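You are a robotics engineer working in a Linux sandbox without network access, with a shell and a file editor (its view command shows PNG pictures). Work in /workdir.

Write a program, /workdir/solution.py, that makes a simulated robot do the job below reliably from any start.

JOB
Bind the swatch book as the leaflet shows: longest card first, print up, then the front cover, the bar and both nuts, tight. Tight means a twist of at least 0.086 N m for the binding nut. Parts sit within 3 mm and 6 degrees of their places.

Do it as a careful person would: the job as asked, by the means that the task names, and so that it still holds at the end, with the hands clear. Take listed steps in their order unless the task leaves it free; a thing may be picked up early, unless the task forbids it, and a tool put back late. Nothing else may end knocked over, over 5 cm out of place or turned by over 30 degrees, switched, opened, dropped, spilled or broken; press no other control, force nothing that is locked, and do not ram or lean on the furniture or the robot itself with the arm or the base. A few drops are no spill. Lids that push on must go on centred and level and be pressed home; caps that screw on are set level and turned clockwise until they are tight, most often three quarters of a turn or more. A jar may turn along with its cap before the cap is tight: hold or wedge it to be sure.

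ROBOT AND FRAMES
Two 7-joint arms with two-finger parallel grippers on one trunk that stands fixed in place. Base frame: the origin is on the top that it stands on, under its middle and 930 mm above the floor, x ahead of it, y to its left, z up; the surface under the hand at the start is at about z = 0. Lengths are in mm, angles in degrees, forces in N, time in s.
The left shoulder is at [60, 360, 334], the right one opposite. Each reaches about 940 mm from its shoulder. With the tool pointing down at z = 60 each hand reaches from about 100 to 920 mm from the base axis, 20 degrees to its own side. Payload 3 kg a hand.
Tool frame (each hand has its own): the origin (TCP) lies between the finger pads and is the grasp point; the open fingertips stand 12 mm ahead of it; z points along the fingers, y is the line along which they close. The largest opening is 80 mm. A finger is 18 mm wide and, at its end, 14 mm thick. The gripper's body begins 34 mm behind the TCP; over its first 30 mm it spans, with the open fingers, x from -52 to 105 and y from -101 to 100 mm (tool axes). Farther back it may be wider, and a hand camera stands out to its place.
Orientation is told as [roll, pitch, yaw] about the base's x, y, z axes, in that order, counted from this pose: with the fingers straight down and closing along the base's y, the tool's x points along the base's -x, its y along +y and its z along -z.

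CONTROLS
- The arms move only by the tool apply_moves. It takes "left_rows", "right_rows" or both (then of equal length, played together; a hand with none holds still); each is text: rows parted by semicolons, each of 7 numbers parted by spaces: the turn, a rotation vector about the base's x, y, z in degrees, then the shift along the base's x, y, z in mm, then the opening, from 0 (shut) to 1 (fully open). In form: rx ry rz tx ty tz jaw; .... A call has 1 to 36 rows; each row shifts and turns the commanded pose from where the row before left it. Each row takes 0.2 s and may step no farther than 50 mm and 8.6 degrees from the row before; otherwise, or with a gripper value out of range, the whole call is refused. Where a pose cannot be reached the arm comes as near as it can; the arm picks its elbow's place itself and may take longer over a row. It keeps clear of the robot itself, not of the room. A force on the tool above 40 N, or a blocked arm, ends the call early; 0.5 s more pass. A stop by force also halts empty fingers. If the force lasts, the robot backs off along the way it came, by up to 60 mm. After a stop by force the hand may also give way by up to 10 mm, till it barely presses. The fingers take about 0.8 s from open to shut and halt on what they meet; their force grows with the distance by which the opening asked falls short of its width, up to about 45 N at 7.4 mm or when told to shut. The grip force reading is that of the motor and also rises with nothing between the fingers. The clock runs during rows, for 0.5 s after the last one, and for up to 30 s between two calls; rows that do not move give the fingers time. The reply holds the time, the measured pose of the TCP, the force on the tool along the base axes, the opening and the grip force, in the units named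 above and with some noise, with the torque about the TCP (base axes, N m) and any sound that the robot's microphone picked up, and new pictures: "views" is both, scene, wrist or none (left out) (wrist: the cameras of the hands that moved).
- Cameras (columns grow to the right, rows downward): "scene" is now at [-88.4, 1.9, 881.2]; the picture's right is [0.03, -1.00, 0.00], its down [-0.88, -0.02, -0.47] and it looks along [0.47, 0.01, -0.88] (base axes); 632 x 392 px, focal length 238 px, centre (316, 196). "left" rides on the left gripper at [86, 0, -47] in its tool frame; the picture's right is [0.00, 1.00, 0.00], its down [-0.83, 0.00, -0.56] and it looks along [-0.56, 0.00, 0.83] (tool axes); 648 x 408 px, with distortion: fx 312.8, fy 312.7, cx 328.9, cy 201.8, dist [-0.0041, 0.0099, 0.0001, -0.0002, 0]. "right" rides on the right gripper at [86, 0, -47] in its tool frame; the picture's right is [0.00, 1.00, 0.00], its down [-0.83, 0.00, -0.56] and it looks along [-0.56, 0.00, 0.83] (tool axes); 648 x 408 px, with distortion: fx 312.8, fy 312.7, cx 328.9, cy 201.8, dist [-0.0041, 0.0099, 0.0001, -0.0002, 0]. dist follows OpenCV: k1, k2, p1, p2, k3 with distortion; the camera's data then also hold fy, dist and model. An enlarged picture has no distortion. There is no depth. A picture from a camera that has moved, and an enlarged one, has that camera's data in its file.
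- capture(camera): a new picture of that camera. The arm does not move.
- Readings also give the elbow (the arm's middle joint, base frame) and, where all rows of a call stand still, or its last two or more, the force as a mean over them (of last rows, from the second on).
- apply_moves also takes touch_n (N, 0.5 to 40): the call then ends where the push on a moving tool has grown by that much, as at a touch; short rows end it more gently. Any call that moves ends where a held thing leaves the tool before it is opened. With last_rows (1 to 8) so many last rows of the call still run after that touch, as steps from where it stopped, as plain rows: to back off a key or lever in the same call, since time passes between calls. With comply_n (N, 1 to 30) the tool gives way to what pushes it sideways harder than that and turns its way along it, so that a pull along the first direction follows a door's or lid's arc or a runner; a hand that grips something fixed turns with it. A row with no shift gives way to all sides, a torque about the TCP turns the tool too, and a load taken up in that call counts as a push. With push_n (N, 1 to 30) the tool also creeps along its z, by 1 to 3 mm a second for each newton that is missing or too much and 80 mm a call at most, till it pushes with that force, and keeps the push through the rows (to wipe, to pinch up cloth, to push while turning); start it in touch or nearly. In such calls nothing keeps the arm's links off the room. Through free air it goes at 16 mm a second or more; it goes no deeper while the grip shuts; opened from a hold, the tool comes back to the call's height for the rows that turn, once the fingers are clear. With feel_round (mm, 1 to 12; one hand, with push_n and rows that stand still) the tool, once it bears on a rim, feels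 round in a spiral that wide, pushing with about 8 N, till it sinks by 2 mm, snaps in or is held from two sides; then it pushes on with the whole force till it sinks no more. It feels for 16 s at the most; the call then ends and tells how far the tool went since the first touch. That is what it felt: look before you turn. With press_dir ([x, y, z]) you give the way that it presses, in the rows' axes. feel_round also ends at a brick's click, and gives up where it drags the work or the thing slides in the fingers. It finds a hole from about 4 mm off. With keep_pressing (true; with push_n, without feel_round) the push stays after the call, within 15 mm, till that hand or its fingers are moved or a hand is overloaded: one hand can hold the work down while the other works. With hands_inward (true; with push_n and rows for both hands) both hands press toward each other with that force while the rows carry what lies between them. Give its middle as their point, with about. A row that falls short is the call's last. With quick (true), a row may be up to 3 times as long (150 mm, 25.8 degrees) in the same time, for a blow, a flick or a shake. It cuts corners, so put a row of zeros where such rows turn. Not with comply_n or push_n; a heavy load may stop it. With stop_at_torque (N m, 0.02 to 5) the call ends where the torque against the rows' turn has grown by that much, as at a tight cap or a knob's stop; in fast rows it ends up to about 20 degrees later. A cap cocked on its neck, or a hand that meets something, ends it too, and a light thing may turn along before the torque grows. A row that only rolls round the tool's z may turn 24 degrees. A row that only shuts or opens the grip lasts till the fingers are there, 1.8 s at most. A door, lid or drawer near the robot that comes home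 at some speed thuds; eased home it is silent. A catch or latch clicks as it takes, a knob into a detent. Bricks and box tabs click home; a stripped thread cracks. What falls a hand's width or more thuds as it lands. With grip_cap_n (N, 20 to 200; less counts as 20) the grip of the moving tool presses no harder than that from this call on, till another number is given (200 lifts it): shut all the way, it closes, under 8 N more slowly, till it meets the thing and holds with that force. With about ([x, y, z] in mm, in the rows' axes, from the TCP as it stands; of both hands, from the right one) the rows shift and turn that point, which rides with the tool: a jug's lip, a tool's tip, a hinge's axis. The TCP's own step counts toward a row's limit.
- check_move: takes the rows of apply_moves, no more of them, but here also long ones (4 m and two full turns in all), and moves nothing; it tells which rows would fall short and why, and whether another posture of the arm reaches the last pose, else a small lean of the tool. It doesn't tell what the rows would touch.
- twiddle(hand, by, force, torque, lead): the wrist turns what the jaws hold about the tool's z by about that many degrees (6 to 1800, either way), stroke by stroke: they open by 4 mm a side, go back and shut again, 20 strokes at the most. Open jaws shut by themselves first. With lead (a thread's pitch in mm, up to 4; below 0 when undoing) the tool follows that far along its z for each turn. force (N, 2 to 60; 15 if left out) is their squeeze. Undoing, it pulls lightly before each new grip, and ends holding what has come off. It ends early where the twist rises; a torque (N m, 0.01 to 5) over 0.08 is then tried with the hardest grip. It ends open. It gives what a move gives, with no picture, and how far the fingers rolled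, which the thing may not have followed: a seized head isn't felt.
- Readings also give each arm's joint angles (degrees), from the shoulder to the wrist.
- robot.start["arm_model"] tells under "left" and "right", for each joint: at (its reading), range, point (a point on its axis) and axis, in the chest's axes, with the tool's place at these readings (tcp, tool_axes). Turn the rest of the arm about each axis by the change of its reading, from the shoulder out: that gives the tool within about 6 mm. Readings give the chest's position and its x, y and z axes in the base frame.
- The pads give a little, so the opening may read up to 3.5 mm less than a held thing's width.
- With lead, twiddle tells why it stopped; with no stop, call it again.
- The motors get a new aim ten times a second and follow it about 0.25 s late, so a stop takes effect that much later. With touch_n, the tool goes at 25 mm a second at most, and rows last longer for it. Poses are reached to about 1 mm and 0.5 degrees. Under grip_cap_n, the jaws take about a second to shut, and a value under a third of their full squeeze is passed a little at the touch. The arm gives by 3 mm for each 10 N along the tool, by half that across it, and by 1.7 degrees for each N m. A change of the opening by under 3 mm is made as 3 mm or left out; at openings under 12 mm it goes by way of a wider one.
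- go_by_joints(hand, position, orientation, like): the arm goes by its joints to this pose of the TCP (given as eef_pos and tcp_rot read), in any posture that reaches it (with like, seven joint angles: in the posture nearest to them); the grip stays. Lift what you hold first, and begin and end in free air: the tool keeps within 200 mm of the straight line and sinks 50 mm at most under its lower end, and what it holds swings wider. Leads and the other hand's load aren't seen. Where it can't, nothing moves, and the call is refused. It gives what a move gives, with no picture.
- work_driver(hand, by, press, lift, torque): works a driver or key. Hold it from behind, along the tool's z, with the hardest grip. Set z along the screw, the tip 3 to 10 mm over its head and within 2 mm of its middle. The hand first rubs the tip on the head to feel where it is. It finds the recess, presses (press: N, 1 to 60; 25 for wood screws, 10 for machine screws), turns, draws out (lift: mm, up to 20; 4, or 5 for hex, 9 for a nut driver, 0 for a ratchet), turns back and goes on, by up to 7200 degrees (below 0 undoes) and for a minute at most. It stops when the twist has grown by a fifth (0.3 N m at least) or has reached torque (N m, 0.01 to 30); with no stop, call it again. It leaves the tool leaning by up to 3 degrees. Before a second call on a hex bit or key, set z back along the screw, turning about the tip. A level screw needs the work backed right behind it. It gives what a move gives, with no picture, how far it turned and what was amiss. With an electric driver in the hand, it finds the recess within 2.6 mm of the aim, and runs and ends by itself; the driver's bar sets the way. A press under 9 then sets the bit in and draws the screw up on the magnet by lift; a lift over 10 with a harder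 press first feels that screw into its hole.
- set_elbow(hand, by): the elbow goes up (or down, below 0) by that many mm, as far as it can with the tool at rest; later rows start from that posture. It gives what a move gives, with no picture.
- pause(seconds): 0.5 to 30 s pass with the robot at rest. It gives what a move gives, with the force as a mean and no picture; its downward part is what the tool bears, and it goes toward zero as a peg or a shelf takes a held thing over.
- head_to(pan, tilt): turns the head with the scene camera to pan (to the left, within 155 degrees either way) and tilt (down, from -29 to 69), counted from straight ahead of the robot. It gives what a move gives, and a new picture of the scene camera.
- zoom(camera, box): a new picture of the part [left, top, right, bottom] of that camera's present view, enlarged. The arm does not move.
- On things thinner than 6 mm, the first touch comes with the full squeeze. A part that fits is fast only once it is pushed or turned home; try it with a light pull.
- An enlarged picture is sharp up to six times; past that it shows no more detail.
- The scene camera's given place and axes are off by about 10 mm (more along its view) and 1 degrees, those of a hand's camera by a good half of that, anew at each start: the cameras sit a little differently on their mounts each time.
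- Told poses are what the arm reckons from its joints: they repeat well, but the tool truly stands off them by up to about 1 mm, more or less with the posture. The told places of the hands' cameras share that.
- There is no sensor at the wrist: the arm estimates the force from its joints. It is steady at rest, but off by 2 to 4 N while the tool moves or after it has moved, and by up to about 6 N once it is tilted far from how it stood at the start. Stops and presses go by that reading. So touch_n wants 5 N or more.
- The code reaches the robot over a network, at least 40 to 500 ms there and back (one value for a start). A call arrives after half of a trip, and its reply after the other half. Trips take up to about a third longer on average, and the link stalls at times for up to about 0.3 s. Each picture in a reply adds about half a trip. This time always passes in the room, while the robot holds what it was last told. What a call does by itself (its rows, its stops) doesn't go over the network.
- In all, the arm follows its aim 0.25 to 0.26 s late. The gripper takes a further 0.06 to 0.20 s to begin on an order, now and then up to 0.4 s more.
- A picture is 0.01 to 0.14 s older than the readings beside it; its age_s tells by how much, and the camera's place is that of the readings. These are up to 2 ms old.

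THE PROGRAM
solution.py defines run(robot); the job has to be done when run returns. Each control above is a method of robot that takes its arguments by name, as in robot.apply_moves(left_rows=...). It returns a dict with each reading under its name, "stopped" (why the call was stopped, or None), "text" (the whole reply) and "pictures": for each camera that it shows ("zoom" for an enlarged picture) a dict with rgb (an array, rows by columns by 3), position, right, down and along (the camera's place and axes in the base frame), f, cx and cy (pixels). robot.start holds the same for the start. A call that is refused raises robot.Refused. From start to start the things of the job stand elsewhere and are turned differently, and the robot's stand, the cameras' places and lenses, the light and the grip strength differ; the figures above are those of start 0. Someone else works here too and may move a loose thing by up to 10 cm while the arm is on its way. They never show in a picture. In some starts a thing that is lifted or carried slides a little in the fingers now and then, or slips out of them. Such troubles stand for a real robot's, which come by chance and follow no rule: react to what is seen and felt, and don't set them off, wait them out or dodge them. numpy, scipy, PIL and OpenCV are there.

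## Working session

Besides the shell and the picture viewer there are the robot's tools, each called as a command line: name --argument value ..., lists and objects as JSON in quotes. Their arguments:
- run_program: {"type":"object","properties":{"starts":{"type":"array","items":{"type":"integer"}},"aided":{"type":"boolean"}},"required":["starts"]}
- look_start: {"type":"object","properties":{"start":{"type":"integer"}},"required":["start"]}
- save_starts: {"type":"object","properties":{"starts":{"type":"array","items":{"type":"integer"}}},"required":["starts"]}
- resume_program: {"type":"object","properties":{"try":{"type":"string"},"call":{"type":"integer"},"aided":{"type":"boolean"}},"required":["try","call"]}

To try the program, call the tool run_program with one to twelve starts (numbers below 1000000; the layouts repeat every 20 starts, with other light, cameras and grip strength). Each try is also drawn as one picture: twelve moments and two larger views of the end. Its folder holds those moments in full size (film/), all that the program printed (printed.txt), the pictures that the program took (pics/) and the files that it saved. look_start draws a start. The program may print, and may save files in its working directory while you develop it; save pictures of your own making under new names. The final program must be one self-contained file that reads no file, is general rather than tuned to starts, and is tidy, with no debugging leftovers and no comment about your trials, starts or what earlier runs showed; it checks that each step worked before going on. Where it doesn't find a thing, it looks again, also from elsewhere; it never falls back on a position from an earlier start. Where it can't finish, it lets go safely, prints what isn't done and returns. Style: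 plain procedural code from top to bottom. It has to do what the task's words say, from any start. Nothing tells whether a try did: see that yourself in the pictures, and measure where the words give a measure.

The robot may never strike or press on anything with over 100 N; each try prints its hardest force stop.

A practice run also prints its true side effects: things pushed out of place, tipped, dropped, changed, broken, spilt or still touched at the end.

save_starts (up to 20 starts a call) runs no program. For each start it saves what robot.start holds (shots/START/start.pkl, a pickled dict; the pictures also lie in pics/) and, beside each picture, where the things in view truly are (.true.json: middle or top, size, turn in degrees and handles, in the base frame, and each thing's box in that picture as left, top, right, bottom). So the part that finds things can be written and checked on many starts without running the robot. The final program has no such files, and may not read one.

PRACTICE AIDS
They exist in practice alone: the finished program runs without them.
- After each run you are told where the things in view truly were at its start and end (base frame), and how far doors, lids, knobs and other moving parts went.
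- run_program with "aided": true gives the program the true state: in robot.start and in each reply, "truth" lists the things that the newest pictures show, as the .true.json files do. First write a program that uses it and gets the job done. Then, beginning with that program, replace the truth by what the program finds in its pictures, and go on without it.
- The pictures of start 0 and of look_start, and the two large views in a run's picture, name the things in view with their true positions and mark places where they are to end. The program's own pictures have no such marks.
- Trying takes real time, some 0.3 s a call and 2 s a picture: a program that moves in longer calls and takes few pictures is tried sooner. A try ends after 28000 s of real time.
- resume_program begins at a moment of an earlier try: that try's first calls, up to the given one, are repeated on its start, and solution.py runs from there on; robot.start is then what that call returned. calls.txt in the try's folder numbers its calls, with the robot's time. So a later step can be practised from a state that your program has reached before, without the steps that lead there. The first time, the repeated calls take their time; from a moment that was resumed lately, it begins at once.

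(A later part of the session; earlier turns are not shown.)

run_program --starts '[204,205,206,207,208,209,210,211,212,213,214,215]' --aided true

```text
start 204: the program ran to its end; ended at 373 s after 181 calls; force stops 0; side effects: none; picture: runs/049_start204/film.png
truly, at the start (base frame, mm): back cover middle [325.0, 55.0, 34.0], turned -90.0 degrees; red sample card middle [435.0, -57.0, 21.0], turned -90.0 degrees; blue sample card middle [310.0, 245.0, 21.0], turned -90.0 degrees; green sample card middle [305.0, -135.0, 21.0], turned -90.0 degrees; white sample card middle [450.0, 167.0, 21.0], turned -90.0 degrees; purple sample card middle [295.0, 167.0, 21.0], turned -90.0 degrees; orange sample card middle [460.0, -135.0, 21.0], turned -90.0 degrees; yellow sample card middle [465.0, 245.0, 21.0], turned -90.0 degrees; front cover middle [280.0, -57.0, 21.0], turned -90.0 degrees; binding bar middle [450.0, 55.0, 15.0], turned 0.0 degrees; binding nut middle [523.0, 75.0, 17.0], turned 78.0 degrees; binding nut middle [505.0, 27.0, 17.0], turned -90.0 degrees; swatch book leaflet middle [671.0, 20.0, 133.0], turned -85.0 degrees; sponge middle [510.0, -260.0, 16.0]; printed sheet middle [555.0, 559.0, 113.0], its own corners [[751.0, 366.0, 113.0], [658.0, 814.0, 113.0], [359.0, 752.0, 113.0], [452.0, 304.0, 113.0]], 100% lying open; printed sheet middle [555.0, 562.0, 114.0], its own corners [[749.0, 368.0, 114.0], [660.0, 816.0, 114.0], [361.0, 757.0, 114.0], [450.0, 309.0, 114.0]], 100% lying open
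truly, at the end (base frame, mm): back cover middle [325.0, 55.0, 34.0], turned -90.0 degrees; red sample card middle [330.0, 56.0, 17.0], turned -91.0 degrees; blue sample card middle [335.0, 55.0, 20.0], turned -90.0 degrees; green sample card middle [340.0, 55.0, 23.0], turned -90.0 degrees; white sample card middle [450.0, 167.0, 21.0], turned -90.0 degrees; purple sample card middle [295.0, 168.0, 21.0], turned -89.0 degrees; orange sample card middle [460.0, -135.0, 21.0], turned -90.0 degrees; yellow sample card middle [465.0, 245.0, 21.0], turned -90.0 degrees; front cover middle [280.0, -58.0, 21.0], turned -89.0 degrees; binding bar middle [450.0, 55.0, 15.0], turned 0.0 degrees; binding nut middle [523.0, 75.0, 17.0], turned 78.0 degrees; binding nut middle [505.0, 27.0, 17.0], turned -90.0 degrees; beige work board middle [375.0, 55.0, 10.0], turned -90.0 degrees; printed sheet middle [555.0, 589.0, 118.0], its own corners [[750.0, 395.0, 118.0], [659.0, 843.0, 118.0], [360.0, 782.0, 118.0], [451.0, 334.0, 118.0]], 100% lying open; printed sheet middle [555.0, 585.0, 118.0], its own corners [[748.0, 390.0, 118.0], [661.0, 839.0, 118.0], [362.0, 781.0, 118.0], [449.0, 332.0, 118.0]], 100% lying open; printed sheet middle [555.0, 582.0, 117.0], its own corners [[750.0, 388.0, 117.0], [659.0, 836.0, 117.0], [360.0, 776.0, 117.0], [451.0, 328.0, 117.0]], 100% lying open
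Not done: white card, purple card, orange card, yellow card, front cover, bar, outer nut, inner nut
calls 181 time 373.0

start 205: the program ran to its end; ended at 344 s after 158 calls; force stops 0; side effects: none; picture: runs/049_start205/film.png
truly, at the start (base frame, mm): back cover middle [325.0, -45.0, 34.0], turned -90.0 degrees; red sample card middle [435.0, -157.0, 21.0], turned -90.0 degrees; blue sample card middle [310.0, 145.0, 21.0], turned -90.0 degrees; green sample card middle [305.0, -235.0, 21.0], turned -90.0 degrees; white sample card middle [450.0, 67.0, 21.0], turned -90.0 degrees; purple sample card middle [295.0, 67.0, 21.0], turned -90.0 degrees; orange sample card middle [460.0, -235.0, 21.0], turned -90.0 degrees; yellow sample card middle [465.0, 145.0, 21.0], turned -90.0 degrees; front cover middle [280.0, -157.0, 21.0], turned -90.0 degrees; binding bar middle [450.0, -45.0, 15.0], turned 0.0 degrees; binding nut middle [505.0, -1.0, 17.0], turned 113.0 degrees; binding nut middle [505.0, -73.0, 17.0], turned -90.0 degrees; sponge middle [510.0, -360.0, 16.0]; swatch book leaflet middle [669.0, -45.0, 133.0], turned -92.0 degrees; job card middle [670.0, -370.0, 0.0], its own corners [[708.0, -434.0, 0.0], [708.0, -306.0, 0.0], [632.0, -306.0, 0.0], [632.0, -434.0, 0.0]], 100% lying open; outsize tag pack middle [390.0, -350.0, 18.0], turned 174.0 degrees
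truly, at the end (base frame, mm): back cover middle [325.0, -45.0, 34.0], turned -90.0 degrees; red sample card middle [331.0, -45.0, 17.0], turned -90.0 degrees; blue sample card middle [336.0, -45.0, 20.0], turned -89.0 degrees; green sample card middle [340.0, -46.0, 23.0], turned -90.0 degrees; white sample card middle [346.0, -45.0, 26.0], turned -90.0 degrees; purple sample card middle [295.0, 67.0, 21.0], turned -90.0 degrees; orange sample card middle [460.0, -235.0, 21.0], turned -90.0 degrees; yellow sample card middle [465.0, 145.0, 21.0], turned -90.0 degrees; front cover middle [280.0, -157.0, 21.0], turned -90.0 degrees; binding bar middle [450.0, -45.0, 15.0], turned 0.0 degrees; binding nut middle [505.0, -1.0, 17.0], turned 113.0 degrees; binding nut middle [505.0, -73.0, 17.0], turned -90.0 degrees; beige work board middle [375.0, -45.0, 10.0], turned -90.0 degrees; printed sheet middle [555.0, 489.0, 118.0], its own corners [[750.0, 295.0, 118.0], [659.0, 743.0, 118.0], [360.0, 682.0, 118.0], [451.0, 234.0, 118.0]], 100% lying open; printed sheet middle [555.0, 485.0, 118.0], its own corners [[748.0, 290.0, 118.0], [661.0, 739.0, 118.0], [362.0, 681.0, 118.0], [449.0, 232.0, 118.0]], 100% lying open; printed sheet middle [555.0, 482.0, 117.0], its own corners [[750.0, 288.0, 117.0], [659.0, 736.0, 117.0], [360.0, 676.0, 117.0], [451.0, 228.0, 117.0]], 100% lying open
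Not done: purple card, orange card, yellow card, front cover, bar, outer nut, inner nut
calls 158 time 344.1

start 206: the program ran to its end; ended at 394 s after 194 calls; force stops 0; side effects: none; picture: runs/049_start206/film.png
truly, at the start (base frame, mm): back cover middle [325.0, 5.0, 34.0], turned -90.0 degrees; red sample card middle [435.0, -107.0, 21.0], turned -90.0 degrees; blue sample card middle [310.0, 195.0, 21.0], turned -90.0 degrees; green sample card middle [305.0, -185.0, 21.0], turned -90.0 degrees; white sample card middle [450.0, 117.0, 21.0], turned -90.0 degrees; purple sample card middle [295.0, 117.0, 21.0], turned -90.0 degrees; orange sample card middle [460.0, -185.0, 21.0], turned -90.0 degrees; yellow sample card middle [465.0, 195.0, 21.0], turned -90.0 degrees; front cover middle [280.0, -107.0, 21.0], turned -90.0 degrees; binding bar middle [450.0, 5.0, 15.0], turned 0.0 degrees; binding nut middle [505.0, 33.0, 17.0], turned -90.0 degrees; binding nut middle [486.0, -33.0, 17.0], turned -174.0 degrees; sponge middle [510.0, -310.0, 16.0]; job card middle [670.0, -320.0, 0.0], its own corners [[708.0, -384.0, 0.0], [708.0, -256.0, 0.0], [632.0, -256.0, 0.0], [632.0, -384.0, 0.0]], 100% lying open; printed sheet middle [555.0, 509.0, 113.0], its own corners [[751.0, 316.0, 113.0], [658.0, 764.0, 113.0], [359.0, 702.0, 113.0], [452.0, 254.0, 113.0]], 100% lying open; printed sheet middle [555.0, 512.0, 114.0], its own corners [[749.0, 318.0, 114.0], [660.0, 766.0, 114.0], [361.0, 707.0, 114.0], [450.0, 259.0, 114.0]], 100% lying open
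truly, at the end (base frame, mm): back cover middle [325.0, 5.0, 34.0], turned -90.0 degrees; red sample card middle [330.0, 5.0, 17.0], turned -90.0 degrees; blue sample card middle [335.0, 5.0, 20.0], turned -90.0 degrees; green sample card middle [283.0, -67.0, 17.0], turned -89.0 degrees; white sample card middle [450.0, 117.0, 21.0], turned -90.0 degrees; purple sample card middle [294.0, 122.0, 21.0], turned -85.0 degrees; yellow sample card middle [465.0, 195.0, 21.0], turned -90.0 degrees; front cover middle [234.0, -119.0, 18.0], turned -88.0 degrees; binding nut middle [505.0, 33.0, 17.0], turned -90.0 degrees; binding nut middle [486.0, -33.0, 17.0], turned -174.0 degrees; printed sheet middle [555.0, 539.0, 118.0], its own corners [[750.0, 345.0, 118.0], [659.0, 793.0, 118.0], [360.0, 732.0, 118.0], [451.0, 284.0, 118.0]], 100% lying open; printed sheet middle [555.0, 535.0, 118.0], its own corners [[748.0, 340.0, 118.0], [661.0, 789.0, 118.0], [362.0, 731.0, 118.0], [449.0, 282.0, 118.0]], 100% lying open; printed sheet middle [555.0, 532.0, 117.0], its own corners [[750.0, 338.0, 117.0], [659.0, 786.0, 117.0], [360.0, 726.0, 117.0], [451.0, 278.0, 117.0]], 100% lying open; printed sheet middle [555.0, 529.0, 117.0], its own corners [[749.0, 334.0, 117.0], [660.0, 783.0, 117.0], [361.0, 723.0, 117.0], [450.0, 275.0, 117.0]], 100% lying open; printed sheet middle [555.0, 526.0, 116.0], its own corners [[751.0, 333.0, 116.0], [658.0, 780.0, 116.0], [359.0, 718.0, 116.0], [452.0, 271.0, 116.0]], 100% lying open; printed sheet middle [555.0, 522.0, 116.0], its own corners [[749.0, 328.0, 116.0], [660.0, 776.0, 116.0], [361.0, 717.0, 116.0], [450.0, 269.0, 116.0]], 100% lying open
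Not done: green card, white card, purple card, orange card, yellow card, front cover, bar, outer nut, inner nut
calls 194 time 394.0

start 207: the program ran to its end; ended at 455 s after 215 calls; force stops 0; side effects: none; picture: runs/049_start207/film.png
truly, at the start (base frame, mm): back cover middle [325.0, 5.0, 34.0], turned -90.0 degrees; red sample card middle [435.0, -107.0, 21.0], turned -90.0 degrees; blue sample card middle [310.0, 195.0, 21.0], turned -90.0 degrees; green sample card middle [305.0, -185.0, 21.0], turned -90.0 degrees; white sample card middle [450.0, 117.0, 21.0], turned -90.0 degrees; purple sample card middle [295.0, 117.0, 21.0], turned -90.0 degrees; orange sample card middle [460.0, -185.0, 21.0], turned -90.0 degrees; yellow sample card middle [465.0, 195.0, 21.0], turned -90.0 degrees; front cover middle [280.0, -107.0, 21.0], turned -90.0 degrees; binding bar middle [458.0, 24.0, 15.0], turned 159.0 degrees; binding nut middle [505.0, 33.0, 17.0], turned -90.0 degrees; binding nut middle [514.0, -14.0, 17.0], turned 77.0 degrees; printed sheet middle [555.0, 509.0, 113.0], its own corners [[750.0, 316.0, 113.0], [658.0, 764.0, 113.0], [359.0, 702.0, 113.0], [452.0, 255.0, 113.0]], 100% lying open; printed sheet middle [555.0, 513.0, 114.0], its own corners [[749.0, 318.0, 114.0], [660.0, 766.0, 114.0], [361.0, 707.0, 114.0], [450.0, 259.0, 114.0]], 100% lying open; printed sheet middle [555.0, 516.0, 115.0], its own corners [[750.0, 322.0, 115.0], [659.0, 770.0, 114.0], [360.0, 710.0, 114.0], [451.0, 262.0, 114.0]], 100% lying open; printed sheet middle [555.0, 519.0, 115.0], its own corners [[748.0, 324.0, 115.0], [661.0, 773.0, 115.0], [361.0, 714.0, 115.0], [449.0, 266.0, 115.0]], 100% lying open
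truly, at the end (base frame, mm): back cover middle [325.0, 5.0, 34.0], turned -90.0 degrees; red sample card middle [330.0, 5.0, 17.0], turned -90.0 degrees; blue sample card middle [335.0, 5.0, 20.0], turned -90.0 degrees; green sample card middle [340.0, 5.0, 23.0], turned -89.0 degrees; white sample card middle [345.0, 5.0, 26.0], turned -89.0 degrees; purple sample card middle [351.0, 5.0, 29.0], turned -89.0 degrees; orange sample card middle [460.0, -185.0, 21.0], turned -90.0 degrees; yellow sample card middle [465.0, 195.0, 21.0], turned -90.0 degrees; front cover middle [280.0, -107.0, 21.0], turned -90.0 degrees; binding bar middle [458.0, 24.0, 15.0], turned 159.0 degrees; binding nut middle [505.0, 33.0, 17.0], turned -90.0 degrees; binding nut middle [514.0, -14.0, 17.0], turned 77.0 degrees; beige work board middle [375.0, 5.0, 10.0], turned -90.0 degrees; printed sheet middle [555.0, 539.0, 118.0], its own corners [[750.0, 345.0, 118.0], [659.0, 793.0, 118.0], [360.0, 732.0, 118.0], [451.0, 285.0, 118.0]], 100% lying open; printed sheet middle [555.0, 536.0, 118.0], its own corners [[748.0, 341.0, 118.0], [661.0, 789.0, 118.0], [361.0, 731.0, 118.0], [449.0, 282.0, 118.0]], 100% lying open; printed sheet middle [555.0, 532.0, 117.0], its own corners [[750.0, 338.0, 117.0], [659.0, 786.0, 117.0], [360.0, 726.0, 117.0], [451.0, 278.0, 117.0]], 100% lying open
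Not done: orange card, yellow card, front cover, bar, outer nut, inner nut
calls 215 time 454.8

start 208: the program ran to its end; ended at 356 s after 193 calls; force stops 1, the hardest at 40 N; side effects: none; picture: runs/049_start208/film.png
truly, at the start (base frame, mm): back cover middle [325.0, 5.0, 34.0], turned -90.0 degrees; red sample card middle [435.0, -107.0, 21.0], turned -90.0 degrees; blue sample card middle [310.0, 195.0, 21.0], turned -90.0 degrees; green sample card middle [305.0, -185.0, 21.0], turned -90.0 degrees; white sample card middle [450.0, 117.0, 21.0], turned -90.0 degrees; purple sample card middle [295.0, 117.0, 21.0], turned -90.0 degrees; orange sample card middle [460.0, -185.0, 21.0], turned -90.0 degrees; yellow sample card middle [465.0, 195.0, 21.0], turned -90.0 degrees; front cover middle [280.0, -107.0, 21.0], turned -90.0 degrees; binding bar middle [450.0, 5.0, 15.0], turned 0.0 degrees; binding nut middle [505.0, 33.0, 17.0], turned -90.0 degrees; binding nut middle [493.0, -42.0, 17.0], turned -105.0 degrees; sponge middle [510.0, -310.0, 16.0]; outsize tag pack middle [390.0, -300.0, 18.0], turned 174.0 degrees; printed sheet middle [555.0, 509.0, 113.0], its own corners [[751.0, 316.0, 113.0], [658.0, 764.0, 113.0], [359.0, 702.0, 113.0], [452.0, 254.0, 113.0]], 100% lying open; printed sheet middle [555.0, 512.0, 114.0], its own corners [[749.0, 318.0, 114.0], [660.0, 766.0, 114.0], [361.0, 707.0, 114.0], [450.0, 259.0, 114.0]], 100% lying open
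truly, at the end (base frame, mm): back cover middle [325.0, 5.0, 34.0], turned -90.0 degrees; red sample card middle [330.0, 5.0, 16.0], turned -90.0 degrees; blue sample card middle [335.0, 5.0, 19.0], turned -90.0 degrees; green sample card middle [340.0, 5.0, 22.0], turned -90.0 degrees; white sample card middle [345.0, 5.0, 25.0], turned -89.0 degrees; purple sample card middle [350.0, 5.0, 28.0], turned -89.0 degrees; orange sample card middle [355.0, 5.0, 31.0], turned -90.0 degrees; yellow sample card middle [465.0, 195.0, 21.0], turned -90.0 degrees; front cover middle [280.0, -107.0, 21.0], turned -90.0 degrees; binding bar middle [450.0, 5.0, 15.0], turned 0.0 degrees; binding nut middle [505.0, 33.0, 17.0], turned -90.0 degrees; binding nut middle [525.0, -35.0, 17.0], turned -99.0 degrees; beige work board middle [375.0, 5.0, 10.0], turned -90.0 degrees; printed sheet middle [555.0, 539.0, 118.0], its own corners [[750.0, 345.0, 118.0], [659.0, 793.0, 118.0], [360.0, 732.0, 118.0], [451.0, 284.0, 118.0]], 100% lying open; printed sheet middle [555.0, 535.0, 118.0], its own corners [[748.0, 340.0, 118.0], [661.0, 789.0, 118.0], [362.0, 731.0, 118.0], [449.0, 282.0, 118.0]], 100% lying open; printed sheet middle [555.0, 532.0, 117.0], its own corners [[750.0, 338.0, 117.0], [659.0, 786.0, 117.0], [360.0, 726.0, 117.0], [451.0, 278.0, 117.0]], 100% lying open
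Not done: yellow card, front cover, bar, outer nut, inner nut
calls 193 time 356.0

start 209: the program ran to its end; ended at 360 s after 216 calls; force stops 0; side effects: none; picture: runs/049_start209/film.png
truly, at the start (base frame, mm): back cover middle [275.0, 55.0, 34.0], turned -90.0 degrees; red sample card middle [385.0, -57.0, 21.0], turned -90.0 degrees; blue sample card middle [260.0, 245.0, 21.0], turned -90.0 degrees; green sample card middle [255.0, -135.0, 21.0], turned -90.0 degrees; white sample card middle [400.0, 167.0, 21.0], turned -90.0 degrees; purple sample card middle [245.0, 167.0, 21.0], turned -90.0 degrees; orange sample card middle [410.0, -135.0, 21.0], turned -90.0 degrees; yellow sample card middle [415.0, 245.0, 21.0], turned -90.0 degrees; front cover middle [230.0, -57.0, 21.0], turned -90.0 degrees; binding bar middle [400.0, 55.0, 15.0], turned 0.0 degrees; binding nut middle [455.0, 83.0, 17.0], turned -90.0 degrees; binding nut middle [471.0, 15.0, 17.0], turned -77.0 degrees; swatch book leaflet middle [617.0, 56.0, 133.0], turned -93.0 degrees; job card middle [620.0, -270.0, 0.0], its own corners [[658.0, -334.0, 0.0], [658.0, -206.0, 0.0], [582.0, -206.0, 0.0], [582.0, -334.0, 0.0]], 100% lying open; printed sheet middle [505.0, 559.0, 113.0], its own corners [[701.0, 366.0, 113.0], [608.0, 814.0, 113.0], [309.0, 752.0, 113.0], [402.0, 304.0, 113.0]], 100% lying open; printed sheet middle [505.0, 562.0, 114.0], its own corners [[699.0, 368.0, 114.0], [610.0, 816.0, 114.0], [311.0, 757.0, 114.0], [400.0, 309.0, 114.0]], 100% lying open
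truly, at the end (base frame, mm): back cover middle [275.0, 55.0, 34.0], turned -90.0 degrees; red sample card middle [280.0, 54.0, 16.0], turned -90.0 degrees; blue sample card middle [285.0, 55.0, 19.0], turned -90.0 degrees; green sample card middle [290.0, 55.0, 22.0], turned -91.0 degrees; white sample card middle [295.0, 55.0, 25.0], turned -90.0 degrees; purple sample card middle [300.0, 55.0, 28.0], turned -90.0 degrees; orange sample card middle [305.0, 55.0, 31.0], turned -91.0 degrees; yellow sample card middle [309.0, 55.0, 34.0], turned -90.0 degrees; front cover middle [230.0, -57.0, 21.0], turned -90.0 degrees; binding bar middle [400.0, 55.0, 15.0], turned 0.0 degrees; binding nut middle [455.0, 83.0, 17.0], turned -90.0 degrees; binding nut middle [471.0, 15.0, 17.0], turned -77.0 degrees; beige work board middle [325.0, 55.0, 10.0], turned -90.0 degrees; printed sheet middle [505.0, 589.0, 118.0], its own corners [[700.0, 395.0, 118.0], [609.0, 843.0, 118.0], [310.0, 782.0, 118.0], [401.0, 334.0, 118.0]], 100% lying open; printed sheet middle [505.0, 585.0, 118.0], its own corners [[698.0, 390.0, 118.0], [611.0, 839.0, 118.0], [312.0, 781.0, 118.0], [399.0, 332.0, 118.0]], 100% lying open; printed sheet middle [505.0, 582.0, 117.0], its own corners [[700.0, 388.0, 117.0], [609.0, 836.0, 117.0], [310.0, 776.0, 117.0], [401.0, 328.0, 117.0]], 100% lying open
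Not done: front cover, bar, outer nut, inner nut
calls 216 time 360.4

start 210: the program ran to its end; ended at 400 s after 181 calls; force stops 0; side effects: none; picture: runs/049_start210/film.png
truly, at the start (base frame, mm): back cover middle [325.0, 5.0, 34.0], turned -90.0 degrees; red sample card middle [435.0, -107.0, 21.0], turned -90.0 degrees; blue sample card middle [310.0, 195.0, 21.0], turned -90.0 degrees; green sample card middle [305.0, -185.0, 21.0], turned -90.0 degrees; white sample card middle [450.0, 117.0, 21.0], turned -90.0 degrees; purple sample card middle [295.0, 117.0, 21.0], turned -90.0 degrees; orange sample card middle [460.0, -185.0, 21.0], turned -90.0 degrees; yellow sample card middle [465.0, 195.0, 21.0], turned -90.0 degrees; front cover middle [280.0, -107.0, 21.0], turned -90.0 degrees; binding bar middle [450.0, 5.0, 15.0], turned 0.0 degrees; binding nut middle [505.0, 33.0, 17.0], turned -90.0 degrees; binding nut middle [505.0, -23.0, 17.0], turned -90.0 degrees; sponge middle [510.0, -310.0, 16.0]; printed sheet middle [555.0, 509.0, 113.0], its own corners [[750.0, 316.0, 113.0], [658.0, 764.0, 113.0], [359.0, 702.0, 113.0], [452.0, 255.0, 113.0]], 100% lying open; printed sheet middle [555.0, 513.0, 114.0], its own corners [[749.0, 318.0, 114.0], [660.0, 766.0, 114.0], [361.0, 707.0, 114.0], [450.0, 259.0, 114.0]], 100% lying open; printed sheet middle [555.0, 516.0, 115.0], its own corners [[750.0, 322.0, 115.0], [659.0, 770.0, 114.0], [360.0, 710.0, 114.0], [451.0, 262.0, 114.0]], 100% lying open
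truly, at the end (base frame, mm): back cover middle [325.0, 5.0, 34.0], turned -90.0 degrees; red sample card middle [330.0, 5.0, 17.0], turned -91.0 degrees; blue sample card middle [335.0, 4.0, 20.0], turned -90.0 degrees; green sample card middle [305.0, -185.0, 21.0], turned -90.0 degrees; white sample card middle [450.0, 117.0, 21.0], turned -90.0 degrees; purple sample card middle [295.0, 117.0, 21.0], turned -90.0 degrees; orange sample card middle [460.0, -185.0, 21.0], turned -90.0 degrees; yellow sample card middle [465.0, 195.0, 21.0], turned -90.0 degrees; front cover middle [279.0, -109.0, 21.0], turned -97.0 degrees; binding bar middle [450.0, 5.0, 15.0], turned 0.0 degrees; binding nut middle [505.0, 33.0, 17.0], turned -90.0 degrees; binding nut middle [505.0, -23.0, 17.0], turned -90.0 degrees; beige work board middle [375.0, 5.0, 10.0], turned -90.0 degrees; printed sheet middle [555.0, 539.0, 118.0], its own corners [[750.0, 345.0, 118.0], [659.0, 793.0, 118.0], [360.0, 732.0, 118.0], [451.0, 285.0, 118.0]], 100% lying open; printed sheet middle [555.0, 536.0, 118.0], its own corners [[748.0, 341.0, 118.0], [661.0, 789.0, 118.0], [361.0, 731.0, 118.0], [449.0, 282.0, 118.0]], 100% lying open; printed sheet middle [555.0, 532.0, 117.0], its own corners [[750.0, 338.0, 117.0], [659.0, 786.0, 117.0], [360.0, 726.0, 117.0], [451.0, 278.0, 117.0]], 100% lying open
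Not done: green card, white card, purple card, orange card, yellow card, front cover, bar, outer nut, inner nut
calls 181 time 400.3

start 211: the program ran to its end; ended at 387 s after 208 calls; force stops 0; side effects: none; picture: runs/049_start211/film.png
truly, at the start (base frame, mm): back cover middle [325.0, -95.0, 34.0], turned -90.0 degrees; red sample card middle [435.0, -207.0, 21.0], turned -90.0 degrees; blue sample card middle [310.0, 95.0, 21.0], turned -90.0 degrees; green sample card middle [305.0, -285.0, 21.0], turned -90.0 degrees; white sample card middle [450.0, 17.0, 21.0], turned -90.0 degrees; purple sample card middle [295.0, 17.0, 21.0], turned -90.0 degrees; orange sample card middle [460.0, -285.0, 21.0], turned -90.0 degrees; yellow sample card middle [465.0, 95.0, 21.0], turned -90.0 degrees; front cover middle [280.0, -207.0, 21.0], turned -90.0 degrees; binding bar middle [450.0, -95.0, 15.0], turned 0.0 degrees; binding nut middle [495.0, -80.0, 17.0], turned -157.0 degrees; binding nut middle [491.0, -125.0, 17.0], turned -15.0 degrees; sponge middle [510.0, -410.0, 16.0]; swatch book leaflet middle [676.0, -87.0, 133.0], turned -91.0 degrees; outsize tag pack middle [390.0, -400.0, 18.0], turned 174.0 degrees; job card middle [670.0, -420.0, 0.0], its own corners [[708.0, -483.0, 0.0], [708.0, -356.0, 0.0], [632.0, -356.0, 0.0], [632.0, -483.0, 0.0]], 100% lying open
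truly, at the end (base frame, mm): back cover middle [325.0, -95.0, 34.0], turned -90.0 degrees; red sample card middle [330.0, -95.0, 17.0], turned -90.0 degrees; blue sample card middle [335.0, -94.0, 20.0], turned -90.0 degrees; green sample card middle [339.0, -94.0, 23.0], turned -90.0 degrees; white sample card middle [344.0, -95.0, 26.0], turned -90.0 degrees; purple sample card middle [293.0, 11.0, 21.0], turned -87.0 degrees; orange sample card middle [460.0, -285.0, 21.0], turned -90.0 degrees; yellow sample card middle [465.0, 95.0, 21.0], turned -90.0 degrees; front cover middle [280.0, -207.0, 21.0], turned -90.0 degrees; binding bar middle [453.0, -94.0, 15.0], turned 4.0 degrees; binding nut middle [495.0, -80.0, 17.0], turned -157.0 degrees; binding nut middle [486.0, -122.0, 17.0], turned -13.0 degrees; beige work board middle [375.0, -95.0, 10.0], turned -90.0 degrees; printed sheet middle [555.0, 439.0, 118.0], its own corners [[750.0, 245.0, 118.0], [659.0, 693.0, 118.0], [360.0, 632.0, 118.0], [451.0, 185.0, 118.0]], 100% lying open; printed sheet middle [555.0, 436.0, 118.0], its own corners [[748.0, 241.0, 118.0], [661.0, 689.0, 118.0], [361.0, 631.0, 118.0], [449.0, 182.0, 118.0]], 100% lying open; printed sheet middle [555.0, 432.0, 117.0], its own corners [[750.0, 238.0, 117.0], [659.0, 686.0, 117.0], [360.0, 626.0, 117.0], [451.0, 178.0, 117.0]], 100% lying open
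Not done: purple card, orange card, yellow card, front cover, bar, outer nut, inner nut
calls 208 time 387.2

start 212: the program ran to its end; ended at 356 s after 180 calls; force stops 0; side effects: none; picture: runs/049_start212/film.png
truly, at the start (base frame, mm): back cover middle [325.0, -95.0, 34.0], turned -90.0 degrees; red sample card middle [435.0, -207.0, 21.0], turned -90.0 degrees; blue sample card middle [310.0, 95.0, 21.0], turned -90.0 degrees; green sample card middle [305.0, -285.0, 21.0], turned -90.0 degrees; white sample card middle [450.0, 17.0, 21.0], turned -90.0 degrees; purple sample card middle [295.0, 17.0, 21.0], turned -90.0 degrees; orange sample card middle [460.0, -285.0, 21.0], turned -90.0 degrees; yellow sample card middle [465.0, 95.0, 21.0], turned -90.0 degrees; front cover middle [280.0, -207.0, 21.0], turned -90.0 degrees; binding bar middle [450.0, -95.0, 15.0], turned 0.0 degrees; binding nut middle [505.0, -123.0, 17.0], turned -90.0 degrees; sponge middle [510.0, -410.0, 16.0]; swatch book leaflet middle [680.0, -124.0, 133.0], turned -93.0 degrees; outsize tag pack middle [390.0, -400.0, 18.0], turned 174.0 degrees; job card middle [670.0, -420.0, 0.0], its own corners [[708.0, -484.0, 0.0], [708.0, -356.0, 0.0], [632.0, -356.0, 0.0], [632.0, -484.0, 0.0]], 100% lying open; ink pad middle [620.0, -580.0, 8.0], turned 90.0 degrees
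truly, at the end (base frame, mm): back cover middle [325.0, -95.0, 34.0], turned -90.0 degrees; red sample card middle [330.0, -95.0, 17.0], turned -91.0 degrees; blue sample card middle [335.0, -95.0, 20.0], turned -91.0 degrees; green sample card middle [340.0, -95.0, 23.0], turned -90.0 degrees; white sample card middle [421.0, -34.0, 13.0], turned -92.0 degrees; purple sample card middle [295.0, 17.0, 21.0], turned -90.0 degrees; orange sample card middle [460.0, -285.0, 21.0], turned -90.0 degrees; yellow sample card middle [465.0, 95.0, 21.0], turned -90.0 degrees; front cover middle [280.0, -207.0, 21.0], turned -90.0 degrees; binding bar middle [450.0, -96.0, 15.0], turned -1.0 degrees; binding nut middle [504.0, -67.0, 17.0], turned -87.0 degrees; binding nut middle [505.0, -123.0, 17.0], turned -90.0 degrees; beige work board middle [375.0, -95.0, 10.0], turned -90.0 degrees; swatch book leaflet middle [680.0, -124.0, 133.0], turned -93.0 degrees; printed sheet middle [555.0, 439.0, 118.0], its own corners [[750.0, 245.0, 118.0], [659.0, 693.0, 118.0], [360.0, 632.0, 118.0], [451.0, 184.0, 118.0]], 100% lying open; printed sheet middle [555.0, 435.0, 118.0], its own corners [[748.0, 240.0, 118.0], [661.0, 689.0, 118.0], [362.0, 631.0, 118.0], [449.0, 182.0, 118.0]], 100% lying open
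Not done: white card, purple card, orange card, yellow card, front cover, bar, outer nut, inner nut
calls 180 time 356.3

start 213: the program ran to its end; ended at 404 s after 210 calls; force stops 0; side effects: none; picture: runs/049_start213/film.png
truly, at the start (base frame, mm): back cover middle [325.0, 5.0, 34.0], turned -90.0 degrees; red sample card middle [435.0, -107.0, 21.0], turned -90.0 degrees; blue sample card middle [310.0, 195.0, 21.0], turned -90.0 degrees; green sample card middle [305.0, -185.0, 21.0], turned -90.0 degrees; white sample card middle [450.0, 117.0, 21.0], turned -90.0 degrees; purple sample card middle [295.0, 117.0, 21.0], turned -90.0 degrees; orange sample card middle [460.0, -185.0, 21.0], turned -90.0 degrees; yellow sample card middle [465.0, 195.0, 21.0], turned -90.0 degrees; front cover middle [280.0, -107.0, 21.0], turned -90.0 degrees; binding bar middle [450.0, 5.0, 15.0], turned 0.0 degrees; binding nut middle [505.0, 33.0, 17.0], turned -90.0 degrees; binding nut middle [494.0, -35.0, 17.0], turned 170.0 degrees; swatch book leaflet middle [684.0, 8.0, 133.0], turned -91.0 degrees; sponge middle [510.0, -310.0, 16.0]; printed sheet middle [555.0, 509.0, 113.0], its own corners [[750.0, 316.0, 113.0], [658.0, 764.0, 113.0], [359.0, 702.0, 113.0], [452.0, 255.0, 113.0]], 100% lying open; outsize tag pack middle [390.0, -300.0, 18.0], turned 174.0 degrees
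truly, at the end (base frame, mm): back cover middle [325.0, 5.0, 34.0], turned -90.0 degrees; red sample card middle [330.0, 5.0, 16.0], turned -90.0 degrees; green sample card middle [340.0, 5.0, 22.0], turned -90.0 degrees; white sample card middle [345.0, 5.0, 25.0], turned -90.0 degrees; purple sample card middle [350.0, 5.0, 28.0], turned -90.0 degrees; orange sample card middle [355.0, 5.0, 31.0], turned -90.0 degrees; yellow sample card middle [465.0, 195.0, 21.0], turned -90.0 degrees; front cover middle [280.0, -107.0, 21.0], turned -90.0 degrees; binding bar middle [457.0, 6.0, 15.0], turned 11.0 degrees; binding nut middle [505.0, 33.0, 17.0], turned -90.0 degrees; binding nut middle [551.0, -30.0, 10.0], turned 90.0 degrees; beige work board middle [375.0, 5.0, 10.0], turned -90.0 degrees; printed sheet middle [555.0, 539.0, 118.0], its own corners [[750.0, 345.0, 118.0], [659.0, 793.0, 118.0], [360.0, 732.0, 118.0], [451.0, 285.0, 118.0]], 100% lying open; printed sheet middle [555.0, 536.0, 118.0], its own corners [[748.0, 341.0, 118.0], [661.0, 789.0, 118.0], [361.0, 731.0, 118.0], [449.0, 282.0, 118.0]], 100% lying open; printed sheet middle [555.0, 532.0, 117.0], its own corners [[750.0, 338.0, 117.0], [659.0, 786.0, 117.0], [360.0, 726.0, 117.0], [451.0, 278.0, 117.0]], 100% lying open; printed sheet middle [555.0, 529.0, 117.0], its own corners [[749.0, 334.0, 117.0], [660.0, 783.0, 117.0], [361.0, 724.0, 117.0], [450.0, 275.0, 117.0]], 100% lying open
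Not done: yellow card, front cover, bar, outer nut, inner nut
calls 210 time 404.3

start 214: the program ran to its end; ended at 417 s after 210 calls; force stops 0; side effects: none; picture: runs/049_start214/film.png
truly, at the start (base frame, mm): back cover middle [325.0, 5.0, 34.0], turned -90.0 degrees; red sample card middle [435.0, -107.0, 21.0], turned -90.0 degrees; blue sample card middle [310.0, 195.0, 21.0], turned -90.0 degrees; green sample card middle [305.0, -185.0, 21.0], turned -90.0 degrees; white sample card middle [450.0, 117.0, 21.0], turned -90.0 degrees; purple sample card middle [295.0, 117.0, 21.0], turned -90.0 degrees; orange sample card middle [460.0, -185.0, 21.0], turned -90.0 degrees; yellow sample card middle [465.0, 195.0, 21.0], turned -90.0 degrees; front cover middle [280.0, -107.0, 21.0], turned -90.0 degrees; binding bar middle [450.0, 5.0, 15.0], turned 0.0 degrees; binding nut middle [514.0, 41.0, 17.0], turned 73.0 degrees; binding nut middle [508.0, -3.0, 17.0], turned -96.0 degrees; printed sheet middle [555.0, 509.0, 113.0], its own corners [[751.0, 316.0, 113.0], [658.0, 764.0, 113.0], [359.0, 702.0, 113.0], [452.0, 254.0, 113.0]], 100% lying open; printed sheet middle [555.0, 512.0, 114.0], its own corners [[749.0, 318.0, 114.0], [660.0, 766.0, 114.0], [361.0, 707.0, 114.0], [450.0, 259.0, 114.0]], 100% lying open; printed sheet middle [555.0, 516.0, 115.0], its own corners [[750.0, 322.0, 115.0], [659.0, 770.0, 114.0], [360.0, 710.0, 114.0], [451.0, 262.0, 114.0]], 100% lying open; printed sheet bundle middle [556.0, 509.0, 102.0], turned 101.0 degrees
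truly, at the end (base frame, mm): back cover middle [325.0, 5.0, 34.0], turned -90.0 degrees; red sample card middle [330.0, 5.0, 17.0], turned -90.0 degrees; blue sample card middle [336.0, 5.0, 20.0], turned -90.0 degrees; green sample card middle [341.0, 5.0, 23.0], turned -90.0 degrees; white sample card middle [451.0, 109.0, 21.0], turned -94.0 degrees; purple sample card middle [291.0, 132.0, 21.0], turned -91.0 degrees; orange sample card middle [460.0, -185.0, 21.0], turned -90.0 degrees; yellow sample card middle [465.0, 195.0, 21.0], turned -90.0 degrees; front cover middle [279.0, -107.0, 21.0], turned -91.0 degrees; binding bar middle [450.0, 5.0, 15.0], turned 0.0 degrees; binding nut middle [514.0, 41.0, 17.0], turned 73.0 degrees; binding nut middle [508.0, -3.0, 17.0], turned -96.0 degrees; beige work board middle [375.0, 5.0, 10.0], turned -90.0 degrees; printed sheet middle [555.0, 539.0, 118.0], its own corners [[750.0, 345.0, 118.0], [659.0, 793.0, 118.0], [360.0, 732.0, 118.0], [451.0, 284.0, 118.0]], 100% lying open; printed sheet middle [555.0, 535.0, 118.0], its own corners [[748.0, 340.0, 118.0], [661.0, 789.0, 118.0], [362.0, 731.0, 118.0], [449.0, 282.0, 118.0]], 100% lying open; printed sheet middle [555.0, 532.0, 117.0], its own corners [[750.0, 338.0, 117.0], [659.0, 786.0, 117.0], [360.0, 726.0, 117.0], [451.0, 278.0, 117.0]], 100% lying open
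Not done: white card, purple card, orange card, yellow card, front cover, bar, outer nut, inner nut
calls 210 time 416.8

start 215: the program ran to its end; ended at 360 s after 208 calls; force stops 0; side effects: none; picture: runs/049_start215/film.png
truly, at the start (base frame, mm): back cover middle [325.0, -95.0, 34.0], turned -90.0 degrees; red sample card middle [435.0, -207.0, 21.0], turned -90.0 degrees; blue sample card middle [310.0, 95.0, 21.0], turned -90.0 degrees; green sample card middle [305.0, -285.0, 21.0], turned -90.0 degrees; white sample card middle [450.0, 17.0, 21.0], turned -90.0 degrees; purple sample card middle [295.0, 17.0, 21.0], turned -90.0 degrees; orange sample card middle [460.0, -285.0, 21.0], turned -90.0 degrees; yellow sample card middle [465.0, 95.0, 21.0], turned -90.0 degrees; front cover middle [280.0, -207.0, 21.0], turned -90.0 degrees; binding bar middle [447.0, -107.0, 15.0], turned 175.0 degrees; binding nut middle [490.0, -60.0, 17.0], turned -13.0 degrees; binding nut middle [505.0, -123.0, 17.0], turned -90.0 degrees; swatch book leaflet middle [675.0, -95.0, 133.0], turned -91.0 degrees; sponge middle [510.0, -410.0, 16.0]; outsize tag pack middle [390.0, -400.0, 18.0], turned 174.0 degrees; rubber stamp middle [280.0, -390.0, 39.0], turned -90.0 degrees
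truly, at the end (base frame, mm): back cover middle [324.0, -95.0, 34.0], turned -90.0 degrees; red sample card middle [329.0, -95.0, 16.0], turned -90.0 degrees; blue sample card middle [334.0, -95.0, 19.0], turned -90.0 degrees; green sample card middle [339.0, -95.0, 22.0], turned -90.0 degrees; white sample card middle [344.0, -95.0, 25.0], turned -91.0 degrees; purple sample card middle [349.0, -95.0, 28.0], turned -90.0 degrees; orange sample card middle [354.0, -94.0, 31.0], turned -90.0 degrees; yellow sample card middle [464.0, 95.0, 21.0], turned -90.0 degrees; front cover middle [279.0, -207.0, 21.0], turned -90.0 degrees; binding bar middle [446.0, -107.0, 15.0], turned 175.0 degrees; binding nut middle [489.0, -60.0, 17.0], turned -13.0 degrees; binding nut middle [504.0, -123.0, 17.0], turned -90.0 degrees; beige work board middle [373.0, -95.0, 10.0], turned -90.0 degrees; printed sheet middle [555.0, 439.0, 118.0], its own corners [[750.0, 245.0, 118.0], [659.0, 693.0, 118.0], [360.0, 632.0, 118.0], [451.0, 185.0, 118.0]], 100% lying open; printed sheet middle [555.0, 436.0, 118.0], its own corners [[748.0, 241.0, 118.0], [661.0, 689.0, 118.0], [361.0, 631.0, 118.0], [449.0, 182.0, 118.0]], 100% lying open; printed sheet middle [555.0, 432.0, 117.0], its own corners [[750.0, 238.0, 117.0], [659.0, 686.0, 117.0], [360.0, 626.0, 117.0], [451.0, 178.0, 117.0]], 100% lying open
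Not done: yellow card, front cover, bar, outer nut, inner nut
calls 208 time 360.4
```

```bash
cd /workdir && cp src/final_044.py solution.py; for d in runs/049_*; do echo == $d; grep -E "DROP|place =|tow TOWED|limit" $d/trace.txt | sed -E 's/book \[.*//; s/apply_m//' | cut -c1-150; done
```

```text
== runs/049_start204
    place =========== red card True 
DROP blue card moving at 40
DROPPED T[334.0, 84.0, 18.0] -91.0 14 
    tow TOWED blue card [333.7 104.2  19.4] [-5.9  0.7 -0.5] (1.1s)
    tow TOWED blue card [287.4 105.4  14.5] [-0.  -0.  -0.2] (1.1s)
    tow TOWED blue card [258.4 116.7  13.9] [ 0.  -0.   2.7] (1.1s)
    place =========== blue card True 
DROP green card moving at 78
DROPPED T[336.0, -5.0, 14.0] -91.0 4 
    tow TOWED green card [274.5 -10.   13.9] [-0.   0.  -5.2] (1.3s)
    tow TOWED green card [352.9 -12.1  14.1] [ 0.  -0.  -3.9] (1.3s)
    tow TOWED green card [378.6 -13.1  14.4] [ 0.  0. -4.] (1.4s)
    place =========== green card True 
== runs/049_start205
    place =========== red card True 
    place =========== blue card True 
    place =========== green card True 
DROP white card moving at 20
DROPPED T[347.0, -12.0, 22.0] -91.0 23 
    tow TOWED white card [347.5  -8.9  21.3] [-20.   -0.1  -0.4] (1.0s)
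    tow TOWED white card [310.1   0.   21.7] [-20.    0.   -2.9] (1.3s)
    tow TOWED white card [288.8   3.   14.4] [-0.  -0.   0.7] (1.4s)
    tow TOWED white card [263.1   9.4  14.2] [-0.   0.   1.4] (1.2s)
    place =========== white card True 
== runs/049_start206
    place =========== red card True 
DROP blue card moving at 40
DROPPED T[336.0, 43.0, 17.0] -90.0 10 
    tow TOWED blue card [336.   49.1  18. ] [-9.8 -0.1 -0. ] (1.2s)
    tow TOWED blue card [294.9  59.4  15. ] [-0.1  0.   0.9] (1.2s)
    tow TOWED blue card [273.7  67.9  13.9] [-0.   0.   3.5] (1.1s)
    place =========== blue card True 
DROP green card moving at 115
DROPPED T[329.0, -75.0, 21.0] -95.0 20 
    tow TOWED green card [328.7 -72.2  21.3] [-20.   -0.2  -5. ] (1.3s)
    tow TOWED green card [292.2 -71.   21.4] [-19.9  -0.1  -1.6] (1.3s)
    tow TOWED green card [281.9 -72.1  21.2] [-19.9  -0.5  -1.3] (1.2s)
    place =========== green card False 
== runs/049_start207
    place =========== red card True 
    place =========== blue card True 
    place =========== green card True 
DROP white card moving at 20
DROPPED T[347.0, 37.0, 22.0] -90.0 24 
    tow TOWED white card [348.7  44.6  21.7] [-20.   -0.1  -0.2] (1.0s)
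    tow TOWED white card [284.5  59.2  14.4] [-0.  -0.   0.4] (1.2s)
    tow TOWED white card [258.2  67.3  13.5] [ 0.  -0.   3.1] (1.3s)
    place =========== white card True 
DROP purple card moving at 40
DROPPED T[352.0, 45.0, 22.0] -90.0 23 
    tow TOWED purple card [354.   48.3  21.7] [-20.   -0.    0.1] (1.2s)
    tow TOWED purple card [270.2  52.8  18.7] [-11.5  -0.6   1.2] (1.2s)
    place =========== purple card True 
== runs/049_start208
    place =========== red card True 
    place =========== blue card True 
    place =========== green card True 
    place =========== white card True 
    place =========== purple card True 
DROP orange card moving at 40
DROPPED T[355.0, -36.0, 23.0] -90.0 26 
    tow TOWED orange card [355.5 -36.7  22.7] [26.8 -0.4  0.1] (1.1s)
    tow TOWED orange card [381.3 -40.2  23. ] [24.8 -0.1  0.6] (1.2s)
#142 259.1  30 {'push_n': 6.0} [459.1, -59.2, 23.2] [-0.1, 0.1, 0.4] F [-0.2, 0.0, 1.8] w 0.0 stopped in row 21 (right hand): the force on the tool pa
    tow TOWED orange card [381.4 -43.2  14.6] [ 0.  -0.   0.3] (1.2s)
    tow TOWED orange card [460.5 -56.4  13.5] [-0.  -0.   3.1] (1.2s)
    place =========== orange card True 
== runs/049_start209
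    place =========== red card True 
    place =========== blue card True 
    place =========== green card True 
    place =========== white card True 
    place =========== purple card True 
DROP orange card still at 80
DROPPED T[411.0, -135.0, 21.0] -90.0 0 
    place =========== orange card True 
DROP yellow card still at 74
DROPPED T[353.0, 129.0, 17.0] -90.0 10 
    tow TOWED yellow card [352.4 127.1  13.5] [-0. -0.  0.] (1.1s)
    tow TOWED yellow card [399.9 127.2  13.4] [ 0.  -0.  -0.3] (1.1s)
    place =========== yellow card True 
== runs/049_start210
DROP red card still at 46
DROPPED T[339.0, -38.0, 15.0] -89.0 6 
    tow TOWED red card [341.2 -55.5  14.5] [ 0. -0.  0.] (1.3s)
    tow TOWED red card [293.3 -54.5  14.1] [ 0.  0. -0.] (1.0s)
    tow TOWED red card [265.3 -57.9  13.6] [-0.  -0.  -4.7] (1.0s)
    place =========== red card True 
DROP blue card still at 27
DROPPED T[335.0, 34.0, 18.0] -89.0 14 
    tow TOWED blue card [333.8  52.3  21. ] [ 0.  -0.1 -0.1] (1.4s)
    tow TOWED blue card [293.3  69.7  14.2] [-0.  -0.  -1.9] (1.3s)
    tow TOWED blue card [265.6  66.8  14. ] [-0.  -0.  -0.9] (1.3s)
    place =========== blue card True 
== runs/049_start211
    place =========== red card True 
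    place =========== blue card True 
DROP green card still at 30
DROPPED T[341.0, -127.0, 20.0] -90.0 18 
    tow TOWED green card [ 340.4 -143.1   23.3] [7.9 1.6 0.1] (1.1s)
    tow TOWED green card [ 372.3 -143.5   17.3] [6.4 0.2 0.5] (1.0s)
    tow TOWED green card [ 444.5 -156.2   14.2] [-0.  -0.   2.7] (1.3s)
    tow TOWED green card [ 468.7 -158.3   14.3] [-0.   0.1  2.2] (1.3s)
    place =========== green card True 
DROP white card still at 72
DROPPED T[392.0, -24.0, 19.0] -89.0 15 
    tow TOWED white card [392.3 -29.1  13.4] [ 0.  -0.   5.9] (1.4s)
    tow TOWED white card [440.1 -27.   13.5] [ 0.  -0.   3.9] (1.2s)
    place =========== white card True 
== runs/049_start212
    place =========== red card True 
    place =========== blue card True 
    place =========== green card True 
DROP white card still at 45
DROPPED T[352.0, -49.0, 19.0] -90.0 16 
    tow TOWED white card [352.8 -45.2  14.2] [-0.  -0.  -1.2] (1.1s)
    tow TOWED white card [425.  -32.3  13.2] [ 0.  -0.  -2.7] (1.3s)
    tow TOWED white card [449.  -31.   13.6] [ 0.  -0.  -2.7] (1.3s)
    tow TOWED white card [472.9 -30.7  13.4] [-0.  -0.  -2.7] (1.3s)
    tow TOWED white card [446.3 -34.2  13.3] [ 0.  -0.  -2.1] (1.2s)
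    tow TOWED white card [421.5 -34.1  13.5] [-0.  -0.  -1.6] (1.2s)
    place =========== white card False 
== runs/049_start213
    place =========== red card True 
    place =========== blue card True 
    place =========== green card True 
    place =========== white card True 
    place =========== purple card True 
DROP orange card still at 19
DROPPED T[355.0, -34.0, 24.0] -90.0 28 
    tow TOWED orange card [356.9 -40.5  21.6] [20.   0.1 -0.2] (1.2s)
    tow TOWED orange card [397.4 -46.5  14.6] [0.  0.  1.3] (1.2s)
    tow TOWED orange card [275.3 -59.3  13.7] [-0.  -0.   1.3] (1.2s)
    tow TOWED orange card [402.1 -65.7  13.6] [ 0.  -0.1  0.5] (1.2s)
    tow TOWED orange card [483.9 -61.5  13.7] [ 0.  -0.   4.4] (1.2s)
    place =========== orange card True 
== runs/049_start214
    place =========== red card True 
DROP blue card still at 75
DROPPED T[328.0, 79.0, 19.0] -90.0 17 
    tow TOWED blue card [327.5  69.3  20.1] [13.6  0.1 -0.3] (1.2s)
    tow TOWED blue card [288.8  67.7  13.9] [-0.   0.   1.9] (1.1s)
    tow TOWED blue card [260.6  68.8  13.7] [-0.  -0.   2.4] (1.1s)
    place =========== blue card True 
DROP green card still at 70
DROPPED T[332.0, -62.0, 18.0] -91.0 14 
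    tow TOWED green card [332.2 -58.5  14.1] [-0. -0. -2.] (1.3s)
    tow TOWED green card [284.3 -66.   14. ] [-0.   0.  -0.5] (1.3s)
    tow TOWED green card [351.1 -64.9  14. ] [ 0. -0. -1.] (1.4s)
    tow TOWED green card [292.6 -63.3  14.1] [ 0.   0.1 -0.8] (1.4s)
    tow TOWED green card [359.3 -62.6  14.1] [-0.  -0.  -1.5] (1.4s)
    tow TOWED green card [384.6 -62.4  14.4] [ 0.   0.  -1.8] (1.3s)
    place =========== green card True 
== runs/049_start215
    place =========== red card True 
    place =========== blue card True 
    place =========== green card True 
    place =========== white card True 
DROP purple card still at 88
DROPPED T[313.0, -8.0, 18.0] -90.0 14 
    place =========== purple card True 
DROP orange card still at 103
DROPPED T[399.0, -198.0, 19.0] -90.0 7 
    place =========== orange card True 
```

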